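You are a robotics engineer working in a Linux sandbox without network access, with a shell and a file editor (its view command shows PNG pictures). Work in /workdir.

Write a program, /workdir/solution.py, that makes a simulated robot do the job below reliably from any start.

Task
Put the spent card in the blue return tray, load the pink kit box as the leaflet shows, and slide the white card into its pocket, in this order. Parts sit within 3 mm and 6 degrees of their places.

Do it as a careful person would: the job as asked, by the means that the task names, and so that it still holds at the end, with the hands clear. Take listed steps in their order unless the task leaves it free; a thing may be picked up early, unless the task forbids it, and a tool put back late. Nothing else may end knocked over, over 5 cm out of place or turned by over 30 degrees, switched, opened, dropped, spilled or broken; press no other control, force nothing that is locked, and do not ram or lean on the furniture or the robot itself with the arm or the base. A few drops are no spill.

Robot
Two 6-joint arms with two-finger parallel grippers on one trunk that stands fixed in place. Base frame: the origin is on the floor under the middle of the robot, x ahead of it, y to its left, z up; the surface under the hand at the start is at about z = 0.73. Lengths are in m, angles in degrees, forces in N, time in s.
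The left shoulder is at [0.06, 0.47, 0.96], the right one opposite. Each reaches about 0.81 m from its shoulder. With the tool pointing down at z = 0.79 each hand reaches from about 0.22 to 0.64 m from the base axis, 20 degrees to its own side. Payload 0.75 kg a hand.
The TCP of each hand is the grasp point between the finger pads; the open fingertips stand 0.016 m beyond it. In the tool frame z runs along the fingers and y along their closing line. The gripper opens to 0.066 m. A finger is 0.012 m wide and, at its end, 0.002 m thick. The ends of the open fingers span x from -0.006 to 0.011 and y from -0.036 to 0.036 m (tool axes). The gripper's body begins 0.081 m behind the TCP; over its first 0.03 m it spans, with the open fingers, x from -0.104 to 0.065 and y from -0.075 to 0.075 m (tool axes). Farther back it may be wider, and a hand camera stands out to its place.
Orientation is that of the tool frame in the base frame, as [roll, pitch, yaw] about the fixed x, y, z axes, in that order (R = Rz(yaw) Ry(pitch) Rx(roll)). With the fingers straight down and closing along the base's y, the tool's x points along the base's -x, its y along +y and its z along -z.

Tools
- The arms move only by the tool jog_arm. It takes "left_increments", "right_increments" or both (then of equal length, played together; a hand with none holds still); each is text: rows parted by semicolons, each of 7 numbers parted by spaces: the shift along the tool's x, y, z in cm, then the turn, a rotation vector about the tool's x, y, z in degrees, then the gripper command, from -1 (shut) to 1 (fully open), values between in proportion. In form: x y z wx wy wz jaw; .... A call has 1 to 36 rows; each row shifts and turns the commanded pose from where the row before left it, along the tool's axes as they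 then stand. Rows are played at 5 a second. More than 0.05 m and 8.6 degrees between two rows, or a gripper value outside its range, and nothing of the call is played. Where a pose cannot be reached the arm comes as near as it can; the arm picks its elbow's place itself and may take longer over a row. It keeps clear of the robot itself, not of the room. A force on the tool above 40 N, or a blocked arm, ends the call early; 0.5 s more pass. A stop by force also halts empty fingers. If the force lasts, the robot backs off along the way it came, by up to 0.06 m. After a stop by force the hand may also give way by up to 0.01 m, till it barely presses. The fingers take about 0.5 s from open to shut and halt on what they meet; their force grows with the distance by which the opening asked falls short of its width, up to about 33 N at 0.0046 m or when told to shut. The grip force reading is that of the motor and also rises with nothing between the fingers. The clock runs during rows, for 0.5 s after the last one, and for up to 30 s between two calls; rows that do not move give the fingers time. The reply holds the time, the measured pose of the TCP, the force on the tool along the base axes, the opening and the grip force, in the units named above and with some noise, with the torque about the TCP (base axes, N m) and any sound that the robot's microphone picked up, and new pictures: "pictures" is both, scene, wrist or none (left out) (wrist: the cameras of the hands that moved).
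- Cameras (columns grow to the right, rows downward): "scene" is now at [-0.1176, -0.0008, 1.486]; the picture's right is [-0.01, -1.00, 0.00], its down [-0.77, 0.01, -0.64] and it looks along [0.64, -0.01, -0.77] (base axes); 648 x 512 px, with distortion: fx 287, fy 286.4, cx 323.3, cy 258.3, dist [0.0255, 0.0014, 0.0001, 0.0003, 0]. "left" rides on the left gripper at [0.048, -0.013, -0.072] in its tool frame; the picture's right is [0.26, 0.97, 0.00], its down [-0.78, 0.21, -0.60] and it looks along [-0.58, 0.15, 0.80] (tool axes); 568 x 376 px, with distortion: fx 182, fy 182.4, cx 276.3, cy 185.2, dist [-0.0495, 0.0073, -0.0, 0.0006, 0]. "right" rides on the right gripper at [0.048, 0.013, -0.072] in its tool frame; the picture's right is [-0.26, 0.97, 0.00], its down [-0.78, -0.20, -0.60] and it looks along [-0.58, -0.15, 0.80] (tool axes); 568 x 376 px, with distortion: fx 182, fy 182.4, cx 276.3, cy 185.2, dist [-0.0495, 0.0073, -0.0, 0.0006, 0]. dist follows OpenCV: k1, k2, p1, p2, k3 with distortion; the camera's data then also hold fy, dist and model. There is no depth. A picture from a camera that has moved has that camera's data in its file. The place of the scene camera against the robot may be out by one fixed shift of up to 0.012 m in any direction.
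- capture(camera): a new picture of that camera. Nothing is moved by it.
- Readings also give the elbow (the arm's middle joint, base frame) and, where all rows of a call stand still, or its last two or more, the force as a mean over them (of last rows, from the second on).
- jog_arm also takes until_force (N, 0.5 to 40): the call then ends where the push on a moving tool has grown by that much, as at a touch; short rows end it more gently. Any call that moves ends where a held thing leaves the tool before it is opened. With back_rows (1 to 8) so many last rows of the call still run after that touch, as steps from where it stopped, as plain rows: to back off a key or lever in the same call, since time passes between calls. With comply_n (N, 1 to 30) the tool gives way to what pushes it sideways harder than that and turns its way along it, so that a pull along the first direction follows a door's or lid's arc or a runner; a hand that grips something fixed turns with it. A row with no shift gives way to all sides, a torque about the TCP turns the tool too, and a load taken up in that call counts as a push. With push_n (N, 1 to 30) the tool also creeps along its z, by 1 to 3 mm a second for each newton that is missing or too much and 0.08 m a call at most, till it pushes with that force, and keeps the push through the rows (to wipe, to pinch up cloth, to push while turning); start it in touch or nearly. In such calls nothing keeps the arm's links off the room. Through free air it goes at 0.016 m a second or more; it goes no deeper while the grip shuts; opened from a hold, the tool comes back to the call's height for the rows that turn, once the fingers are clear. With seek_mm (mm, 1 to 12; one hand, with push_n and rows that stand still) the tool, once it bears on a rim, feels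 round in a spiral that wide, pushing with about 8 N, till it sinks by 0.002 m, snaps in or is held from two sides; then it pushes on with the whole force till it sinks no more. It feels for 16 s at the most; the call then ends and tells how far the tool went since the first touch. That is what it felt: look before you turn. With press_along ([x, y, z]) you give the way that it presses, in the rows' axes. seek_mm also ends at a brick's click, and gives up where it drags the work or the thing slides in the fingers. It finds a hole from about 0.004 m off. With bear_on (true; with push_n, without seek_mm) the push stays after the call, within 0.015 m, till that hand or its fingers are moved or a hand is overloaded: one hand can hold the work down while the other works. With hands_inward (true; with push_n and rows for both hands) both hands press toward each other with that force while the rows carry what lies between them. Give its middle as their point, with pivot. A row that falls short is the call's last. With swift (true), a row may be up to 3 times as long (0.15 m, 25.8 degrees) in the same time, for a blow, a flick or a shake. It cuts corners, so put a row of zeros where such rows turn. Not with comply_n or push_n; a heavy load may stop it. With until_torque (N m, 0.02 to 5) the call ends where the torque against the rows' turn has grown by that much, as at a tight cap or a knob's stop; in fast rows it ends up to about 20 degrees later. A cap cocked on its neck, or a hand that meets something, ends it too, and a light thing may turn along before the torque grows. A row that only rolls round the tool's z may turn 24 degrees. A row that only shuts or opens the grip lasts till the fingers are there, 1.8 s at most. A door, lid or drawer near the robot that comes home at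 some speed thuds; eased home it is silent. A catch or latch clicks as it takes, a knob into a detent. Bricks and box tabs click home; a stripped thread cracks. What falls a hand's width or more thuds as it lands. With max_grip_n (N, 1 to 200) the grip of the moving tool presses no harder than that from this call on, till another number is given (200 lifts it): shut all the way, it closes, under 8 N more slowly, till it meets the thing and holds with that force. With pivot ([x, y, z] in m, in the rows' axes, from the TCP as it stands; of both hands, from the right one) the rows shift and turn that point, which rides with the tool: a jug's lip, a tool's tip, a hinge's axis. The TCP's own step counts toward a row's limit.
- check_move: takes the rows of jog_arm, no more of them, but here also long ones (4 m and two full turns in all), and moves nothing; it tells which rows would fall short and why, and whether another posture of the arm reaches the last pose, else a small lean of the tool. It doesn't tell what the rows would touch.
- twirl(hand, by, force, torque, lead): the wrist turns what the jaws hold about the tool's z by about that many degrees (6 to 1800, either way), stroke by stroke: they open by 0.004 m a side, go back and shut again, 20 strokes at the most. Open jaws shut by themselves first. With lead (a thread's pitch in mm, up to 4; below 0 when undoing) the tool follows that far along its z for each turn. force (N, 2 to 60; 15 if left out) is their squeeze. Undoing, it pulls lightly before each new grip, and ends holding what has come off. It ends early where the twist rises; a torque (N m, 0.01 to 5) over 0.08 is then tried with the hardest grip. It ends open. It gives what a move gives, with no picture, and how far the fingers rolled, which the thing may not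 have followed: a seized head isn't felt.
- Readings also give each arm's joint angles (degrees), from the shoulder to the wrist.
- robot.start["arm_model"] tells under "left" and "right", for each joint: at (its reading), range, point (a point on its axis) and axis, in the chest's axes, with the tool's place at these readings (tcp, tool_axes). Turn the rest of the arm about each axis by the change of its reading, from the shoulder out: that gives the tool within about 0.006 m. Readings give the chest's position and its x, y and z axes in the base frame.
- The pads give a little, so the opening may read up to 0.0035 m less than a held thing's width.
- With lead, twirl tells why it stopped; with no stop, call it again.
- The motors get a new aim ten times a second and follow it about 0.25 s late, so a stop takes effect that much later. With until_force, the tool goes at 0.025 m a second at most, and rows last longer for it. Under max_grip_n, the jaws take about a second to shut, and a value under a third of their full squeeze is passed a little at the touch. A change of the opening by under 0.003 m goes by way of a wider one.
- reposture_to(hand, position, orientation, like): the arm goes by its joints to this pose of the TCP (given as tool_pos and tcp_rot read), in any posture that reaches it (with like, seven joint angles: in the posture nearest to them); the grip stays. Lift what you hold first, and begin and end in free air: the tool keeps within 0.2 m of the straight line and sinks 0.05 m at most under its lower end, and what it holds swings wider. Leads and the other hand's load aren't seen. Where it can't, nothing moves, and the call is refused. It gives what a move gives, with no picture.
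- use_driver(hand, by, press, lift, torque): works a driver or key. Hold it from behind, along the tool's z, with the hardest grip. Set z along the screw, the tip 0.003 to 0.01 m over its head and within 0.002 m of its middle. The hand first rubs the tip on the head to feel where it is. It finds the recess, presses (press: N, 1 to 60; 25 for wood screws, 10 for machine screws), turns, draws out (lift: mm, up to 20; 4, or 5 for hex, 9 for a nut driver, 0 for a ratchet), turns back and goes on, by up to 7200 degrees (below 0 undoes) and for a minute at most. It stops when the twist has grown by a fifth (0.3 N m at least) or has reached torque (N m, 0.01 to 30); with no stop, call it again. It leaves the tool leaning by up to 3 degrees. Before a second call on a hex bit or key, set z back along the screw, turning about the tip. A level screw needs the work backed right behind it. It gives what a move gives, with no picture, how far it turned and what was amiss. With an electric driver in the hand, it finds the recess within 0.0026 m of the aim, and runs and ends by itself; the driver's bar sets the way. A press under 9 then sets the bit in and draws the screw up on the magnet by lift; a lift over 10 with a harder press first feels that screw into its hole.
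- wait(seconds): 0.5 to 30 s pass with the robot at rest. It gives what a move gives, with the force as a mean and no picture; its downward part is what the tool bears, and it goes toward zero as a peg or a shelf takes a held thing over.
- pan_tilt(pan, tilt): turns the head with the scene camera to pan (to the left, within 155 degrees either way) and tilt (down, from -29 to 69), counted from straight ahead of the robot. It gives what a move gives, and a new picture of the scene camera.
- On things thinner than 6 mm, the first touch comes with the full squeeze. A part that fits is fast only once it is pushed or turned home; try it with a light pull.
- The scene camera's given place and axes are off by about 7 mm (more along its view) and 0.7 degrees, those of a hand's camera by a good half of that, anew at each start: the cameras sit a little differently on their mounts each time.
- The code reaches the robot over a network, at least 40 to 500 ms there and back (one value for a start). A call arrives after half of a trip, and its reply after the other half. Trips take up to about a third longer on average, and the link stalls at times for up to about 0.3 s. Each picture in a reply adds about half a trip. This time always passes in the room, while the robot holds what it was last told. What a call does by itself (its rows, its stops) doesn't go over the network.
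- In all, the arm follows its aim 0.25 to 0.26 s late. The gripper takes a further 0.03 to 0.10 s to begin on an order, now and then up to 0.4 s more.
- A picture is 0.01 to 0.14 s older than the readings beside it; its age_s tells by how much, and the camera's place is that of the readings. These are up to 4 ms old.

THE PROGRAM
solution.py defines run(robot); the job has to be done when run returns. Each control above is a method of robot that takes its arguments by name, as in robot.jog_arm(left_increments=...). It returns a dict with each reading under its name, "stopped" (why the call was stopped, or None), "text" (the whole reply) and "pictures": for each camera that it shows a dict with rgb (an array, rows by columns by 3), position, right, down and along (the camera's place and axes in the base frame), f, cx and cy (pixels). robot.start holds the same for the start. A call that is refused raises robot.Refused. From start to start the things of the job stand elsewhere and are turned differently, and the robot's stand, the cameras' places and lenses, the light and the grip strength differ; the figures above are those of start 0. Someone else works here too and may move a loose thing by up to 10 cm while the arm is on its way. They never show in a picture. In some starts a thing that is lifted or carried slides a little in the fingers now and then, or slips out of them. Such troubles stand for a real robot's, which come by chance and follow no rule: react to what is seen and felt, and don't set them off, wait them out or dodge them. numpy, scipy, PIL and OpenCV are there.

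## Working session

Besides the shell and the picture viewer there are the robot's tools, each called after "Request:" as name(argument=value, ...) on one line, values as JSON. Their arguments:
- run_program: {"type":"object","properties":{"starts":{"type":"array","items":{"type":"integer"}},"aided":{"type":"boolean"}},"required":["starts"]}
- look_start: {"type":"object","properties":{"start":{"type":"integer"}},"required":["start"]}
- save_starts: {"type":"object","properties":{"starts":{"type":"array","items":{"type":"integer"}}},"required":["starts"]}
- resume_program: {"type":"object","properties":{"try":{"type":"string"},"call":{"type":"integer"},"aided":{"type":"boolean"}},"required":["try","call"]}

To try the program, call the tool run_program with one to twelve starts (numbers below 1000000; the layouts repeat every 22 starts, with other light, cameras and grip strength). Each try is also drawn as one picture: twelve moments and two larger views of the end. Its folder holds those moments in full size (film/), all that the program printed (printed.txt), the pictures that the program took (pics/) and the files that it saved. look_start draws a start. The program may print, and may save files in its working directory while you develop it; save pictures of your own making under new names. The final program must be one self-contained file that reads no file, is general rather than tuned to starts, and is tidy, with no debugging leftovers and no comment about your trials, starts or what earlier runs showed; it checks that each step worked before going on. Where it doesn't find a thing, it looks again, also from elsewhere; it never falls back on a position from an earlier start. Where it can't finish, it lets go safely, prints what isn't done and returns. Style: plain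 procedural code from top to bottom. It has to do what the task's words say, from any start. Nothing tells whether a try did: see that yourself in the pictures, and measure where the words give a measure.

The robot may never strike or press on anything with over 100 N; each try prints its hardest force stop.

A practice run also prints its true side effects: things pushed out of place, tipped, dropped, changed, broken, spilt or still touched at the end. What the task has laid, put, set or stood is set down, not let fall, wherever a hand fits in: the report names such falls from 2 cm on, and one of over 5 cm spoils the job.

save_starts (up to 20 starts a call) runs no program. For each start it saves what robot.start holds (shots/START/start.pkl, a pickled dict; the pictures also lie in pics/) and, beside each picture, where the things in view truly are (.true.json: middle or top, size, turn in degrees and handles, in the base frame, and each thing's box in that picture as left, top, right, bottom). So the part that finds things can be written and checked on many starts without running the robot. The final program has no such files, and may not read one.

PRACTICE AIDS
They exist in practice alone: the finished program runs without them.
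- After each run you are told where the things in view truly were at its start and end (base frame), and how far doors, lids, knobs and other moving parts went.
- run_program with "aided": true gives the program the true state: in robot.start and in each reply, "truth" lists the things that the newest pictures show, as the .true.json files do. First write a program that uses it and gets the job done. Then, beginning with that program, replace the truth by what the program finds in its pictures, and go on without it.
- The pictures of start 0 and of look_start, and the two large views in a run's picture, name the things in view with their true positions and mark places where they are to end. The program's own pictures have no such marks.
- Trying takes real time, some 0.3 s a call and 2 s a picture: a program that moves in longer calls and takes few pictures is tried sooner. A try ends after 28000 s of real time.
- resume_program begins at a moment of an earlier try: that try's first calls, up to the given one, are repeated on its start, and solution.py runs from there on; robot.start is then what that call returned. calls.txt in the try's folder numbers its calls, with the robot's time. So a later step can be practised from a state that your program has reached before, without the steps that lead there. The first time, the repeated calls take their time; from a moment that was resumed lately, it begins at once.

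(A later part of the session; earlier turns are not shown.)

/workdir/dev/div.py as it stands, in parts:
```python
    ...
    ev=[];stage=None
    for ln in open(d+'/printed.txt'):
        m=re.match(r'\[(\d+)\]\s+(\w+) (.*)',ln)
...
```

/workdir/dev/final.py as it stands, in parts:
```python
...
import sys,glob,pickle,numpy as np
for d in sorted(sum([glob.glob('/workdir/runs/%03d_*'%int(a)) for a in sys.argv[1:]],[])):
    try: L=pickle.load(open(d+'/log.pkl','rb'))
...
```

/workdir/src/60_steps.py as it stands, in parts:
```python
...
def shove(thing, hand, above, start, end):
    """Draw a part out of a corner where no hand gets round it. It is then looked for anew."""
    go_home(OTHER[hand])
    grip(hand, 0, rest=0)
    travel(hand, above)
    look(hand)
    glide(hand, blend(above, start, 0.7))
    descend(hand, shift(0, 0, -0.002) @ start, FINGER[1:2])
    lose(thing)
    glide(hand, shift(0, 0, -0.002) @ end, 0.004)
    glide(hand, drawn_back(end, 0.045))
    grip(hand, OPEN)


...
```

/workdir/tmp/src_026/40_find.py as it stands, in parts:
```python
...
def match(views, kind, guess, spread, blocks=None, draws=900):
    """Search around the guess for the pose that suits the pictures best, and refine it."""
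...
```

Request:
run_program(starts=[0,1,2,3,7,13,16,18,19,21], aided=true)

```text
start 0: the program ran to its end; ended at 2150 s after 961 calls; force stops 0; side effects: none; picture: runs/027_start0/film.png
truly, at the start (base frame, m): spent card middle [0.418, 0.0, 0.907], turned -90.0 degrees; blue return tray top [0.713, -0.406, 0.733], turned -120.0 degrees; divider middle [0.482, 0.429, 0.786], turned -94.0 degrees; divider middle [0.478, 0.379, 0.786], turned -94.0 degrees; flanged pin middle [0.416, -0.317, 0.759], turned 167.0 degrees; flanged pin middle [0.411, -0.538, 0.755], turned -26.0 degrees; flanged pin middle [0.519, -0.343, 0.759], turned 34.0 degrees; hex stopper middle [0.451, -0.393, 0.751], turned -13.0 degrees; hex stopper middle [0.477, -0.23, 0.747], turned 169.0 degrees; hex stopper middle [0.337, -0.469, 0.747], turned 5.0 degrees; bump stop middle [0.351, -0.205, 0.753], turned 24.0 degrees; bump stop middle [0.325, -0.342, 0.753], turned 66.0 degrees; order card middle [0.474, 0.329, 0.775], turned -4.0 degrees; kit box middle [0.564, 0.0, 0.844], turned -90.0 degrees; picking tray middle [0.47, -0.365, 0.735], turned -90.0 degrees; slotted stand middle [0.478, 0.379, 0.745], turned -94.0 degrees
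truly, at the end (base frame, m): spent card middle [0.72, -0.41, 0.735], turned -116.0 degrees; blue return tray top [0.713, -0.406, 0.733], turned -120.0 degrees; divider middle [0.482, 0.429, 0.786], turned -94.0 degrees; divider middle [0.478, 0.379, 0.786], turned -94.0 degrees; flanged pin middle [0.574, 0.111, 0.849], turned -37.0 degrees; flanged pin middle [0.643, 0.112, 0.849], turned 144.0 degrees; flanged pin middle [0.626, 0.048, 0.848], turned 166.0 degrees; hex stopper middle [0.645, 0.002, 0.844], turned -90.0 degrees; hex stopper middle [0.574, 0.001, 0.844], turned -149.0 degrees; hex stopper middle [0.504, 0.002, 0.844], turned 90.0 degrees; bump stop middle [0.614, -0.109, 0.847], turned -27.0 degrees; bump stop middle [0.535, -0.108, 0.847], turned -45.0 degrees; order card middle [0.474, 0.329, 0.775], turned -4.0 degrees; slotted stand middle [0.478, 0.379, 0.745], turned -94.0 degrees; picking tray middle [0.47, -0.365, 0.735], turned -90.0 degrees

start 1: the program ran to its end; ended at 3102 s after 1306 calls; force stops 0; side effects: kb plug1 was dropped, not set down; kb plug0 was dropped, not set down; kb buffer1 was dropped, not set down; kb plug2 was dropped, not set down; picture: runs/027_start1/film.png
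truly, at the start (base frame, m): spent card middle [0.368, 0.05, 0.907], turned -90.0 degrees; blue return tray top [0.657, -0.355, 0.733], turned -68.0 degrees; divider middle [0.588, 0.488, 0.786], turned -105.0 degrees; divider middle [0.575, 0.44, 0.786], turned -105.0 degrees; flanged pin middle [0.428, -0.252, 0.759], turned -105.0 degrees; flanged pin middle [0.501, -0.46, 0.755], turned -17.0 degrees; flanged pin middle [0.265, -0.214, 0.755], turned -135.0 degrees; hex stopper middle [0.294, -0.277, 0.747], turned 42.0 degrees; hex stopper middle [0.407, -0.482, 0.747], turned 119.0 degrees; hex stopper middle [0.361, -0.265, 0.751], turned 126.0 degrees; bump stop middle [0.302, -0.118, 0.753], turned -41.0 degrees; bump stop middle [0.29, -0.41, 0.753], turned -39.0 degrees; order card middle [0.562, 0.391, 0.775], turned -15.0 degrees; picking tray middle [0.42, -0.315, 0.735], turned -90.0 degrees; kit box middle [0.514, 0.05, 0.844], turned -90.0 degrees; return tray middle [0.657, -0.355, 0.752], turned -68.0 degrees
truly, at the end (base frame, m): spent card middle [0.67, -0.358, 0.734], turned 111.0 degrees; blue return tray top [0.662, -0.371, 0.733], turned -68.0 degrees; divider middle [0.588, 0.488, 0.786], turned -105.0 degrees; divider middle [0.575, 0.44, 0.786], turned -105.0 degrees; flanged pin middle [0.523, 0.159, 0.849], turned 4.0 degrees; flanged pin middle [0.592, 0.16, 0.849], turned 103.0 degrees; flanged pin middle [0.452, 0.16, 0.849], turned -54.0 degrees; hex stopper middle [0.479, -0.056, 0.841], turned 142.0 degrees; hex stopper middle [0.698, -0.446, 0.748], turned 79.0 degrees; hex stopper middle [0.522, 0.049, 0.844], turned -30.0 degrees; bump stop middle [0.306, 0.329, 0.753], turned 135.0 degrees; bump stop middle [0.561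, -0.06, 0.847], turned 33.0 degrees; order card middle [0.562, 0.391, 0.775], turned -15.0 degrees; picking tray middle [0.421, -0.313, 0.735], turned -90.0 degrees; slotted stand middle [0.575, 0.44, 0.745], turned -105.0 degrees

start 2: the program ran to its end; ended at 1601 s after 595 calls; force stops 0; side effects: kb plug2 on the floor; kb plug2 was dropped, not set down; kb buffer0 was dropped, not set down; kb pin2 was dropped, not set down; picture: runs/027_start2/film.png
truly, at the start (base frame, m): spent card middle [0.418, -0.05, 0.907], turned -90.0 degrees; blue return tray top [0.717, -0.439, 0.733], turned -94.0 degrees; divider middle [0.578, 0.378, 0.786], turned -88.0 degrees; divider middle [0.579, 0.328, 0.786], turned -88.0 degrees; flanged pin middle [0.414, -0.354, 0.759], turned 142.0 degrees; flanged pin middle [0.371, -0.575, 0.755], turned 108.0 degrees; flanged pin middle [0.51, -0.562, 0.755], turned -133.0 degrees; hex stopper middle [0.321, -0.473, 0.747], turned -3.0 degrees; hex stopper middle [0.343, -0.254, 0.747], turned 119.0 degrees; hex stopper middle [0.492, -0.377, 0.751], turned -160.0 degrees; bump stop middle [0.425, -0.485, 0.757], turned 2.0 degrees; bump stop middle [0.325, -0.388, 0.753], turned 171.0 degrees; order card middle [0.581, 0.278, 0.775], turned 2.0 degrees; scrap tray middle [0.515, 0.775, 0.752], turned -90.0 degrees; picking tray middle [0.47, -0.415, 0.735], turned -90.0 degrees
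truly, at the end (base frame, m): spent card middle [0.732, -0.431, 0.735], turned -95.0 degrees; blue return tray top [0.724, -0.434, 0.733], turned -96.0 degrees; divider middle [0.578, 0.378, 0.786], turned -88.0 degrees; divider middle [0.579, 0.328, 0.786], turned -88.0 degrees; flanged pin middle [0.64, 0.061, 0.849], turned 82.0 degrees; flanged pin middle [0.57, 0.061, 0.849], turned 78.0 degrees; flanged pin middle [0.501, 0.061, 0.849], turned 159.0 degrees; hex stopper middle [0.501, -0.049, 0.844], turned 150.0 degrees; hex stopper middle [0.571, -0.049, 0.844], turned -153.0 degrees; hex stopper middle [-0.179, -0.525, 0.017], turned -81.0 degrees; bump stop middle [0.531, -0.159, 0.847], turned -96.0 degrees; bump stop middle [0.611, -0.16, 0.847], turned 90.0 degrees; order card middle [0.581, 0.278, 0.775], turned 2.0 degrees; picking tray middle [0.475, -0.415, 0.735], turned -90.0 degrees

start 3: the program ran to its end; ended at 1107 s after 512 calls; force stops 0; side effects: kb plug2 on the floor; picture: runs/027_start3/film.png
truly, at the start (base frame, m): spent card middle [0.368, 0.05, 0.907], turned -90.0 degrees; blue return tray top [0.701, -0.317, 0.733], turned -85.0 degrees; divider middle [0.603, 0.435, 0.786], turned -93.0 degrees; divider middle [0.6, 0.385, 0.786], turned -93.0 degrees; flanged pin middle [0.292, -0.307, 0.755], turned -67.0 degrees; flanged pin middle [0.285, -0.245, 0.755], turned 140.0 degrees; flanged pin middle [0.5, -0.3, 0.759], turned -148.0 degrees; hex stopper middle [0.299, -0.079, 0.747], turned 50.0 degrees; hex stopper middle [0.376, -0.32, 0.751], turned 85.0 degrees; hex stopper middle [0.286, -0.411, 0.747], turned -116.0 degrees; bump stop middle [0.293, -0.17, 0.753], turned -131.0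 degrees; bump stop middle [0.407, -0.399, 0.757], turned -39.0 degrees; order card middle [0.598, 0.335, 0.775], turned -3.0 degrees; kit box middle [0.514, 0.05, 0.844], turned -90.0 degrees; picking tray middle [0.425, -0.328, 0.735], turned -93.0 degrees
truly, at the end (base frame, m): spent card middle [0.715, -0.315, 0.735], turned -86.0 degrees; blue return tray top [0.7, -0.318, 0.733], turned -86.0 degrees; divider middle [0.603, 0.435, 0.786], turned -93.0 degrees; divider middle [0.6, 0.385, 0.786], turned -93.0 degrees; flanged pin middle [0.451, 0.162, 0.849], turned 24.0 degrees; flanged pin middle [0.521, 0.162, 0.849], turned 150.0 degrees; flanged pin middle [0.592, 0.162, 0.849], turned -68.0 degrees; hex stopper middle [0.592, 0.053, 0.844], turned 30.0 degrees; hex stopper middle [0.522, 0.053, 0.844], turned 30.0 degrees; bump stop middle [0.482, -0.058, 0.847], turned 60.0 degrees; bump stop middle [0.562, -0.058, 0.847], turned -139.0 degrees; order card middle [0.598, 0.335, 0.775], turned -3.0 degrees; picking tray middle [0.424, -0.326, 0.735], turned -92.0 degrees

start 7: the program ran to its end; ended at 2914 s after 1113 calls; force stops 0; side effects: none; picture: runs/027_start7/film.png
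truly, at the start (base frame, m): spent card middle [0.368, 0.05, 0.907], turned -90.0 degrees; blue return tray top [0.67, -0.314, 0.733], turned -98.0 degrees; divider middle [0.441, 0.446, 0.786], turned -119.0 degrees; divider middle [0.417, 0.403, 0.786], turned -119.0 degrees; flanged pin middle [0.369, -0.396, 0.759], turned 128.0 degrees; flanged pin middle [0.412, -0.226, 0.759], turned 83.0 degrees; flanged pin middle [0.475, -0.448, 0.755], turned 167.0 degrees; hex stopper middle [0.286, -0.346, 0.747], turned 50.0 degrees; hex stopper middle [0.289, -0.194, 0.747], turned 62.0 degrees; hex stopper middle [0.39, -0.285, 0.751], turned 105.0 degrees; bump stop middle [0.489, -0.284, 0.757], turned 50.0 degrees; bump stop middle [0.324, -0.483, 0.753], turned -154.0 degrees; order card middle [0.392, 0.359, 0.775], turned -29.0 degrees; kit box middle [0.514, 0.05, 0.844], turned -90.0 degrees; picking tray middle [0.42, -0.315, 0.735], turned -90.0 degrees; slotted stand middle [0.417, 0.403, 0.745], turned -119.0 degrees
truly, at the end (base frame, m): spent card middle [0.686, -0.315, 0.735], turned -99.0 degrees; blue return tray top [0.672, -0.314, 0.733], turned -99.0 degrees; divider middle [0.441, 0.446, 0.786], turned -119.0 degrees; divider middle [0.417, 0.403, 0.786], turned -119.0 degrees; flanged pin middle [0.588, 0.161, 0.849], turned -6.0 degrees; flanged pin middle [0.519, 0.161, 0.849], turned 117.0 degrees; flanged pin middle [0.507, 0.056, 0.845], turned 23.0 degrees; hex stopper middle [0.286, -0.346, 0.747], turned 50.0 degrees; hex stopper middle [0.449, 0.05, 0.844], turned 30.0 degrees; hex stopper middle [0.588, 0.05, 0.844], turned 30.0 degrees; bump stop middle [0.558, -0.059, 0.847], turned -165.0 degrees; bump stop middle [0.479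, -0.059, 0.847], turned 24.0 degrees; order card middle [0.392, 0.359, 0.775], turned -29.0 degrees; slotted stand middle [0.417, 0.403, 0.745], turned -119.0 degrees; picking tray middle [0.422, -0.313, 0.735], turned -89.0 degrees

start 13: the program ran to its end; ended at 3800 s after 1326 calls; force stops 1, the hardest at 48 N; side effects: none; picture: runs/027_start13/film.png
truly, at the start (base frame, m): spent card middle [0.418, 0.0, 0.907], turned -90.0 degrees; blue return tray top [0.75, -0.381, 0.733], turned -86.0 degrees; divider middle [0.603, 0.437, 0.786], turned -116.0 degrees; divider middle [0.581, 0.392, 0.786], turned -116.0 degrees; flanged pin middle [0.495, -0.243, 0.755], turned 99.0 degrees; flanged pin middle [0.342, -0.082, 0.755], turned -146.0 degrees; flanged pin middle [0.323, -0.324, 0.755], turned 42.0 degrees; hex stopper middle [0.34, -0.39, 0.747], turned -95.0 degrees; hex stopper middle [0.622, -0.27, 0.747], turned -126.0 degrees; hex stopper middle [0.393, -0.537, 0.747], turned -176.0 degrees; bump stop middle [0.562, -0.519, 0.753], turned 3.0 degrees; bump stop middle [0.468, -0.328, 0.757], turned -14.0 degrees; order card middle [0.558, 0.347, 0.775], turned -26.0 degrees; kit box middle [0.564, 0.0, 0.844], turned -90.0 degrees
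truly, at the end (base frame, m): spent card middle [0.764, -0.384, 0.735], turned -85.0 degrees; blue return tray top [0.751, -0.381, 0.733], turned -86.0 degrees; divider middle [0.591, 0.421, 0.786], turned -114.0 degrees; divider middle [0.572, 0.374, 0.786], turned -114.0 degrees; flanged pin middle [0.588, 0.117, 0.845], turned 127.0 degrees; flanged pin middle [0.659, 0.116, 0.845], turned -84.0 degrees; flanged pin middle [0.323, -0.324, 0.755], turned 42.0 degrees; hex stopper middle [0.574, 0.001, 0.844], turned 29.0 degrees; hex stopper middle [0.643, 0.001, 0.844], turned -151.0 degrees; hex stopper middle [0.504, 0.002, 0.844], turned 29.0 degrees; bump stop middle [0.565, -0.195, 0.818], turned 133.0 degrees; bump stop middle [0.613, -0.11, 0.847], turned 5.0 degrees; order card middle [0.552, 0.328, 0.775], turned -24.0 degrees; picking tray middle [0.47, -0.365, 0.735], turned -90.0 degrees; slotted stand middle [0.571, 0.374, 0.745], turned -114.0 degrees

start 16: the program ran to its end; ended at 1708 s after 640 calls; force stops 0; side effects: none; picture: runs/027_start16/film.png
truly, at the start (base frame, m): spent card middle [0.368, 0.1, 0.907], turned -90.0 degrees; blue return tray top [0.67, -0.278, 0.733], turned -62.0 degrees; divider middle [0.553, 0.498, 0.786], turned -63.0 degrees; divider middle [0.576, 0.453, 0.786], turned -63.0 degrees; flanged pin middle [0.301, -0.169, 0.755], turned 43.0 degrees; flanged pin middle [0.408, -0.226, 0.759], turned 20.0 degrees; flanged pin middle [0.476, -0.282, 0.759], turned 150.0 degrees; hex stopper middle [0.319, -0.412, 0.747], turned -169.0 degrees; hex stopper middle [0.288, -0.116, 0.747], turned 6.0 degrees; hex stopper middle [0.405, -0.421, 0.747], turned -30.0 degrees;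 bump stop middle [0.378, -0.138, 0.755], turned -108.0 degrees; bump stop middle [0.279, -0.29, 0.753], turned 134.0 degrees; order card middle [0.599, 0.408, 0.775], turned 27.0 degrees; kit box middle [0.514, 0.1, 0.844], turned -90.0 degrees; picking tray middle [0.42, -0.265, 0.735], turned -90.0 degrees
truly, at the end (base frame, m): spent card middle [0.679, -0.276, 0.735], turned 116.0 degrees; blue return tray top [0.669, -0.278, 0.733], turned -62.0 degrees; divider middle [0.565, 0.489, 0.786], turned -65.0 degrees; divider middle [0.586, 0.444, 0.786], turned -64.0 degrees; flanged pin middle [0.589, 0.213, 0.849], turned 133.0 degrees; flanged pin middle [0.544, 0.118, 0.849], turned 39.0 degrees; flanged pin middle [0.518, 0.212, 0.849], turned -152.0 degrees; hex stopper middle [0.45, 0.101, 0.844], turned -29.0 degrees; hex stopper middle [0.59, 0.102, 0.844], turned 29.0 degrees; hex stopper middle [0.52, 0.102, 0.844], turned -89.0 degrees; bump stop middle [0.56, -0.009, 0.847], turned 173.0 degrees; bump stop middle [0.48, -0.008, 0.847], turned -105.0 degrees; order card middle [0.592, 0.381, 0.781], turned 41.0 degrees; picking tray middle [0.418, -0.266, 0.735], turned -90.0 degrees; slotted stand middle [0.586, 0.444, 0.745], turned -64.0 degrees

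start 18: the program ran to its end; ended at 1070 s after 469 calls; force stops 0; side effects: none; picture: runs/027_start18/film.png
truly, at the start (base frame, m): spent card middle [0.468, 0.05, 0.907], turned -90.0 degrees; blue return tray top [0.697, -0.295, 0.733], turned -89.0 degrees; divider middle [0.56, 0.473, 0.786], turned -60.0 degrees; divider middle [0.585, 0.43, 0.786], turned -60.0 degrees; flanged pin middle [0.678, -0.473, 0.755], turned 12.0 degrees; flanged pin middle [0.454, -0.382, 0.759], turned 109.0 degrees; flanged pin middle [0.44, -0.478, 0.755], turned 85.0 degrees; hex stopper middle [0.406, -0.06, 0.747], turned 155.0 degrees; hex stopper middle [0.537, -0.227, 0.751], turned 125.0 degrees; hex stopper middle [0.583, -0.308, 0.751], turned 27.0 degrees; bump stop middle [0.388, -0.225, 0.753], turned 4.0 degrees; bump stop middle [0.368, -0.357, 0.753], turned 88.0 degrees; order card middle [0.61, 0.386, 0.775], turned 30.0 degrees; kit box middle [0.614, 0.05, 0.844], turned -90.0 degrees; picking tray middle [0.52, -0.315, 0.735], turned -90.0 degrees; return tray middle [0.697, -0.295, 0.752], turned -89.0 degrees
truly, at the end (base frame, m): spent card middle [0.71, -0.299, 0.735], turned -94.0 degrees; blue return tray top [0.695, -0.297, 0.733], turned -94.0 degrees; divider middle [0.56, 0.473, 0.786], turned -60.0 degrees; divider middle [0.585, 0.43, 0.786], turned -60.0 degrees; flanged pin middle [0.691, 0.161, 0.849], turned 80.0 degrees; flanged pin middle [0.622, 0.161, 0.849], turned 100.0 degrees; flanged pin middle [0.551, 0.161, 0.849], turned -165.0 degrees; hex stopper middle [0.692, 0.051, 0.844], turned 150.0 degrees; hex stopper middle [0.622, 0.051, 0.844], turned 91.0 degrees; hex stopper middle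 [0.552, 0.051, 0.844], turned -88.0 degrees; bump stop middle [0.662, -0.06, 0.847], turned -80.0 degrees; bump stop middle [0.582, -0.059, 0.847], turned 48.0 degrees; order card middle [0.61, 0.386, 0.775], turned 30.0 degrees; slotted stand middle [0.585, 0.43, 0.745], turned -60.0 degrees; picking tray middle [0.521, -0.315, 0.735], turned -90.0 degrees

start 19: the program ran to its end; ended at 1989 s after 723 calls; force stops 0; side effects: none; picture: runs/027_start19/film.png
truly, at the start (base frame, m): spent card middle [0.468, 0.0, 0.907], turned -90.0 degrees; blue return tray top [0.723, -0.372, 0.733], turned -102.0 degrees; divider middle [0.626, 0.356, 0.786], turned -85.0 degrees; divider middle [0.63, 0.307, 0.786], turned -85.0 degrees; flanged pin middle [0.414, -0.158, 0.755], turned -39.0 degrees; flanged pin middle [0.508, -0.427, 0.759], turned -157.0 degrees; flanged pin middle [0.373, -0.307, 0.755], turned -32.0 degrees; hex stopper middle [0.56, -0.237, 0.747], turned 128.0 degrees; hex stopper middle [0.41, -0.513, 0.747], turned -24.0 degrees; hex stopper middle [0.555, -0.365, 0.751], turned -37.0 degrees; bump stop middle [0.488, -0.305, 0.757], turned 156.0 degrees; bump stop middle [0.476, -0.537, 0.753], turned -4.0 degrees; order card middle [0.635, 0.256, 0.775], turned 5.0 degrees; kit box middle [0.614, 0.0, 0.844], turned -90.0 degrees
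truly, at the end (base frame, m): spent card middle [0.738, -0.371, 0.735], turned -102.0 degrees; blue return tray top [0.724, -0.372, 0.733], turned -102.0 degrees; divider middle [0.626, 0.356, 0.786], turned -85.0 degrees; divider middle [0.63, 0.307, 0.786], turned -85.0 degrees; flanged pin middle [0.62, 0.111, 0.849], turned -35.0 degrees; flanged pin middle [0.69, 0.111, 0.849], turned 74.0 degrees; hex stopper middle [0.621, 0.001, 0.844], turned 151.0 degrees; hex stopper middle [0.69, 0.001, 0.844], turned 90.0 degrees; hex stopper middle [0.55, 0.001, 0.844], turned 30.0 degrees; bump stop middle [0.66, -0.11, 0.847], turned 80.0 degrees; bump stop middle [0.581, -0.109, 0.847], turned 14.0 degrees; order card middle [0.635, 0.256, 0.775], turned 5.0 degrees; picking tray middle [0.519, -0.366, 0.735], turned -90.0 degrees

start 21: the program ran to its end; ended at 1754 s after 667 calls; force stops 1, the hardest at 40 N; side effects: kb plug2 on the floor; kb pin2 was dropped, not set down; kb buffer0 was dropped, not set down; kb plug2 was dropped, not set down; picture: runs/027_start21/film.png
truly, at the start (base frame, m): spent card middle [0.418, 0.0, 0.907], turned -90.0 degrees; blue return tray top [0.683, -0.371, 0.733], turned -93.0 degrees; divider middle [0.603, 0.392, 0.786], turned -123.0 degrees; divider middle [0.576, 0.35, 0.786], turned -123.0 degrees; flanged pin middle [0.333, -0.229, 0.755], turned -128.0 degrees; flanged pin middle [0.36, -0.018, 0.755], turned -177.0 degrees; flanged pin middle [0.413, -0.437, 0.759], turned 75.0 degrees; hex stopper middle [0.346, -0.402, 0.747], turned 126.0 degrees; hex stopper middle [0.398, -0.24, 0.751], turned 105.0 degrees; hex stopper middle [0.549, -0.541, 0.747], turned 80.0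 degrees; bump stop middle [0.449, -0.513, 0.753], turned -14.0 degrees; bump stop middle [0.365, -0.535, 0.753], turned 108.0 degrees; order card middle [0.548, 0.308, 0.775], turned -33.0 degrees; kit box middle [0.564, 0.0, 0.844], turned -90.0 degrees; picking tray middle [0.47, -0.365, 0.735], turned -90.0 degrees
truly, at the end (base frame, m): spent card middle [0.703, -0.368, 0.735], turned -97.0 degrees; blue return tray top [0.69, -0.368, 0.733], turned -97.0 degrees; divider middle [0.603, 0.392, 0.786], turned -123.0 degrees; divider middle [0.576, 0.35, 0.786], turned -123.0 degrees; flanged pin middle [0.574, 0.113, 0.849], turned -116.0 degrees; flanged pin middle [0.644, 0.113, 0.849], turned 163.0 degrees; flanged pin middle [0.504, 0.112, 0.849], turned -161.0 degrees; hex stopper middle [0.512, 0.003, 0.848], turned 90.0 degrees; hex stopper middle [0.575, 0.003, 0.844], turned 30.0 degrees; bump stop middle [0.534, -0.108, 0.847], turned -147.0 degrees; bump stop middle [0.614, -0.107, 0.847], turned -3.0 degrees; order card middle [0.548, 0.308, 0.775], turned -33.0 degrees; picking tray middle [0.482, -0.354, 0.735], turned -91.0 degrees
```

```bash
cd /workdir; cat > dev/ev.py <<'E'
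"""short story of the drops in a run: ev.py RUN [start...]"""
import sys,glob,re,os
for d in sorted(glob.glob('/workdir/runs/%03d_*'%int(sys.argv[1]))):
    if sys.argv[2:] and d.split('start')[1] not in sys.argv[2:]: continue
    out=[];n=0;want=False;last=None;rep=0
    for ln in open(d+'/printed.txt'):
        m=re.match(r'\[(\d+)\]\s*(.*)',ln)
        if m: n=int(m[1])
        s=None
        if m and m[2].startswith('DROP'): s='\n  %d DROP %s'%(n,re.sub(r'\.\d|\| yaw.*','',m[2][5:])); want=True
        elif m and m[2].startswith('truth') and want:
            T=eval(m[2][5:]); s='->'+' '.join('%s/%d'%(str(t[0]).replace(' ',''),t[2]) for t in T if t[2]>3 or (t[0][2]>99)); want=False
        elif m and m[2].startswith('SHOVE'): s='%d SHOVE'%n
        elif m and m[2].startswith('DEADEND'): s='%d DEAD %s'%(n,m[2][8:]); want=True
        elif ln.startswith('Setback') and 'purpose' not in ln and 'no hand gets' not in ln: s=re.sub(r'the (pin|stopper|bump stop) |the |stopped in row.*?\): ','',ln[9:].strip()[:-1])[:38]
        elif 'Traceback' in ln: s='CRASH'
        if s and s==last: rep+=1; continue
        if s:
            if rep: out[-1]+=' x%d'%(rep+1)
            rep=0; last=s; out.append(('%d '%n if ln.startswith('Set') else '')+s)
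    print(os.path.basename(d),'; '.join(out))
E
python3 dev/ev.py 27
```

```text
027_start0 
  113 DROP pin (67 77 144 ; ->[58,38,98]/96; 263 no hand can bring to its place x9; 312 DEAD the pin does not get to its place; ->[58,37,98]/96; 
  324 DROP stopper (72 -62 224 ; ->[84,-74,106]/0; 406 does not go in x4; 701 has turned in fingers; 
  749 DROP stopper (-7 -15 155 ; ->[-2,-13,106]/0; 
  835 DROP stopper (-76 -69 208 ; ->[-73,-64,106]/0; 
  883 DROP bump stop (-9 -53 185 ; ->[-4,-48,106]/0; 
  926 DROP bump stop (-63 -135 276 ; ->[-60,-135,106]/0
027_start1 
  119 DROP pin (39 61 144 ; ->[38,64,106]/0; 
  210 DROP pin (-26 24 139 ; ->[-27,26,106]/0; 
  296 DROP stopper (139 -284 253 ; ->[178,-496,3]/94; 377 DEAD a stopper is nowhere to be seen; ->[178,-496,3]/94; 
  387 DROP stopper (-122 -362 195 ; ->[-118,-371,2]/94; 412 right arm held thing left tool; comman; 
  500 DROP stopper (-54 -106 271 ; ->[-38,-112,90]/29 [178,-496,3]/94; 585 DEAD a stopper is nowhere to be seen; ->[-38,-112,90]/29 [178,-496,3]/94; 
  595 DROP bump stop (-104 -396 161 ; ->; 638 right arm held thing left tool; comman; 679 has turned in fingers; 751 does not go in x7; 1292 DEAD the bump stop does not get to its place; ->[-37,-118,127]/1
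027_start13 
  96 DROP pin (65 112 133 ; ->[91,117,97]/89; 120 SHOVE; 123 left arm does not reach; 146 left hand missed pin; 149 SHOVE; 274 does not go in; 320 has turned in fingers; 392 does not go in x3; 567 DEAD the pin does not get to its place; ->[65,113,133]/2 [89,115,87]/71; 
  590 DROP pin (-11 102 141 ; ->[18,116,88]/74 [89,115,87]/71; 648 no hand can bring to its place x8; 688 DEAD the pin does not get to its place; ->[18,116,88]/74 [89,115,87]/71; 689 no hand can bring to its place x4; 718 left hand missed pin; 725 is not where it was; 773 SHOVE; 792 no hand can bring to its place x2; 792 DEAD the pin does not get to its place; ->[18,116,88]/74 [89,115,87]/71; 822 right arm held thing left tool; comman; 
  931 DROP stopper (-0 53 168 ; ->[3,54,106]/0; 
  979 DROP bump stop (67 -240 214 ; ->; 
  1055 DROP bump stop (39 -217 209 ; ->[-5,-195,59]/15; 1115 SHOVE; 1115 left arm force on tool passed its limi; 1118 SHOVE; 1223 no hand can bring to its place x2; 1324 DEAD a bump stop is nowhere to be seen; ->[-5,-195,59]/15
027_start16 
  141 DROP pin (4 43 154 ; ->[25,16,101]/97; 252 left hand missed pin; 255 SHOVE; 275 no hand can bring to its place x7; 323 DEAD the pin does not get to its place; ->[23,17,101]/97; 
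  428 DROP stopper (-67 -53 133 ; ->[-67,-52,106]/0; 
  478 DROP bump stop (4 -320 165 ; ->[-142,-238,-1]/6 [9,-320,-1]/20; 542 right arm held thing left tool; comman; 593 slid to edge of fingers; 
  604 DROP bump stop (27 -64 143 ; ->[27,-62,106]/0
027_start18 
  217 DROP stopper (19 -47 175 ; ->[24,-48,106]/0; 
  341 DROP bump stop (-172 -297 79 ; ->; 
  388 DROP bump stop (-161 -306 171 ; ->
027_start19 
  116 DROP pin (-185 -68 228 ; ->[-680,-170,-696]/96; 233 slid to edge of fingers; 271 no hand can bring to its place x6; 353 is not where it was; 365 no hand can bring to its place x2; 365 DEAD the pin does not get to its place; ->; 
  376 DROP stopper (27 -180 255 ; ->[19,-99,106]/180; 425 slid to edge of fingers; 
  458 DROP stopper (1 -87 218 ; ->[5,-87,106]/0 [-66,-321,-4]/94; 556 does not show in right hand; 556 right arm held thing left tool; comman; 
  601 DROP bump stop (-71 -302 79 ; ->; 617 is not where it was; 
  689 DROP bump stop (-67 -505 58 ; ->
027_start2 87 is not where it was; 
  129 DROP pin (45 91 134 ; ->[44,93,106]/0; 
  177 DROP pin (71 -371 184 ; ->[79,-277,-9]/97; 244 slid to edge of fingers x2; 
  305 DROP pin (-53 -412 253 ; ->[-98,-363,-7]/97; 
  358 DROP stopper (128 -287 240 ; ->[-766,-480,-732]/37; 426 DEAD a stopper is nowhere to be seen; ->; 
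  482 DROP bump stop (-15 -310 154 ; ->[-52,-287,2]/90; 542 right arm held thing left tool; comman
027_start21 
  210 DROP pin (-194 70 222 ; ->; 
  258 DROP stopper (8 -539 46 ; ->[-172,-240,-2]/20 [35,-828,-738]/94; 318 DEAD a stopper is nowhere to be seen; ->[-172,-240,-2]/20; 323 is not where it was; 
  387 DROP stopper (-72 -1 137 ; ->[-59,1,97]/36; 462 DEAD a stopper is nowhere to be seen; ->[-59,1,97]/36; 
  473 DROP bump stop (-22 -102 243 ; ->[-40,-110,89]/39; 488 SHOVE; 492 right arm force on tool passed its lim; 573 is not where it was; 
  614 DROP bump stop (55 -323 126 ; ->[39,-282,-8]/90
027_start3 291 does not go in; 
  345 DROP stopper (-22 -502 177 ; ->[-724,-1923,-726]/15; 409 DEAD a stopper is nowhere to be seen; ->; 
  420 DROP bump stop (18 -110 177 ; ->[19,-110,106]/0; 
  462 DROP bump stop (-145 -274 139 ; ->[-141,-314,-3]/90
027_start7 
  117 DROP pin (-68 -55 140 ; ->[-30,-37,98]/97; 132 SHOVE; 255 has turned in fingers; 
  298 DROP pin (-8 75 144 ; ->[-13,82,106]/0 [-15,7,91]/105; 336 no hand can bring to its place x9; 384 DEAD the pin does not get to its place; ->[-15,7,91]/105; 394 right arm held thing left tool; comman; 
  442 DROP stopper (-12 -16 161 ; ->[-15,-38,106]/0; 528 has turned in fingers x5; 801 does not go in; 839 has turned in fingers; 911 does not go in; 913 DEAD the stopper does not get to its place; ->[5,-4,121]/3; 
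  944 DROP stopper (-221 -79 169 ; ->; 
  1010 DROP bump stop (-14 -339 108 ; ->[-57,-332,-4]/90; 
  1055 DROP bump stop (-30 -424 181 ; ->[45,-446,-8]/90
```

```bash
cd /workdir; ls; wc -l src/*.py; cat build.sh; ls runs 2>/dev/null | tail -20
```

```text
__pycache__
build.sh
dev
montage.py
p.sh
pics
pr.sh
runs
sb.sh
shots
solution.py
src
start0
tmp
   256 src/10_base.py
   383 src/20_edges.py
   459 src/30_motion.py
   153 src/40_find.py
   203 src/50_grasps.py
   307 src/55_survey.py
   338 src/60_steps.py
   128 src/70_run.py
  2227 total
#!/bin/bash
# build.sh            -> final program;  build.sh dev [experiment] -> with logging harness
cd /workdir
if [ "$1" = dev ]; then cat src/*.py $2 dev/harness.py | sed 's/#DBG //' > solution.py; else cat src/*.py | grep -v '#DBG ' > solution.py; fi
python3 -m py_compile solution.py && wc -l solution.py; date
026_start125
026_start126
026_start127
026_start128
026_start129
026_start130
026_start131
026_start132
026_start133
026_start134
027_start0
027_start1
027_start13
027_start16
027_start18
027_start19
027_start2
027_start21
027_start3
027_start7
```

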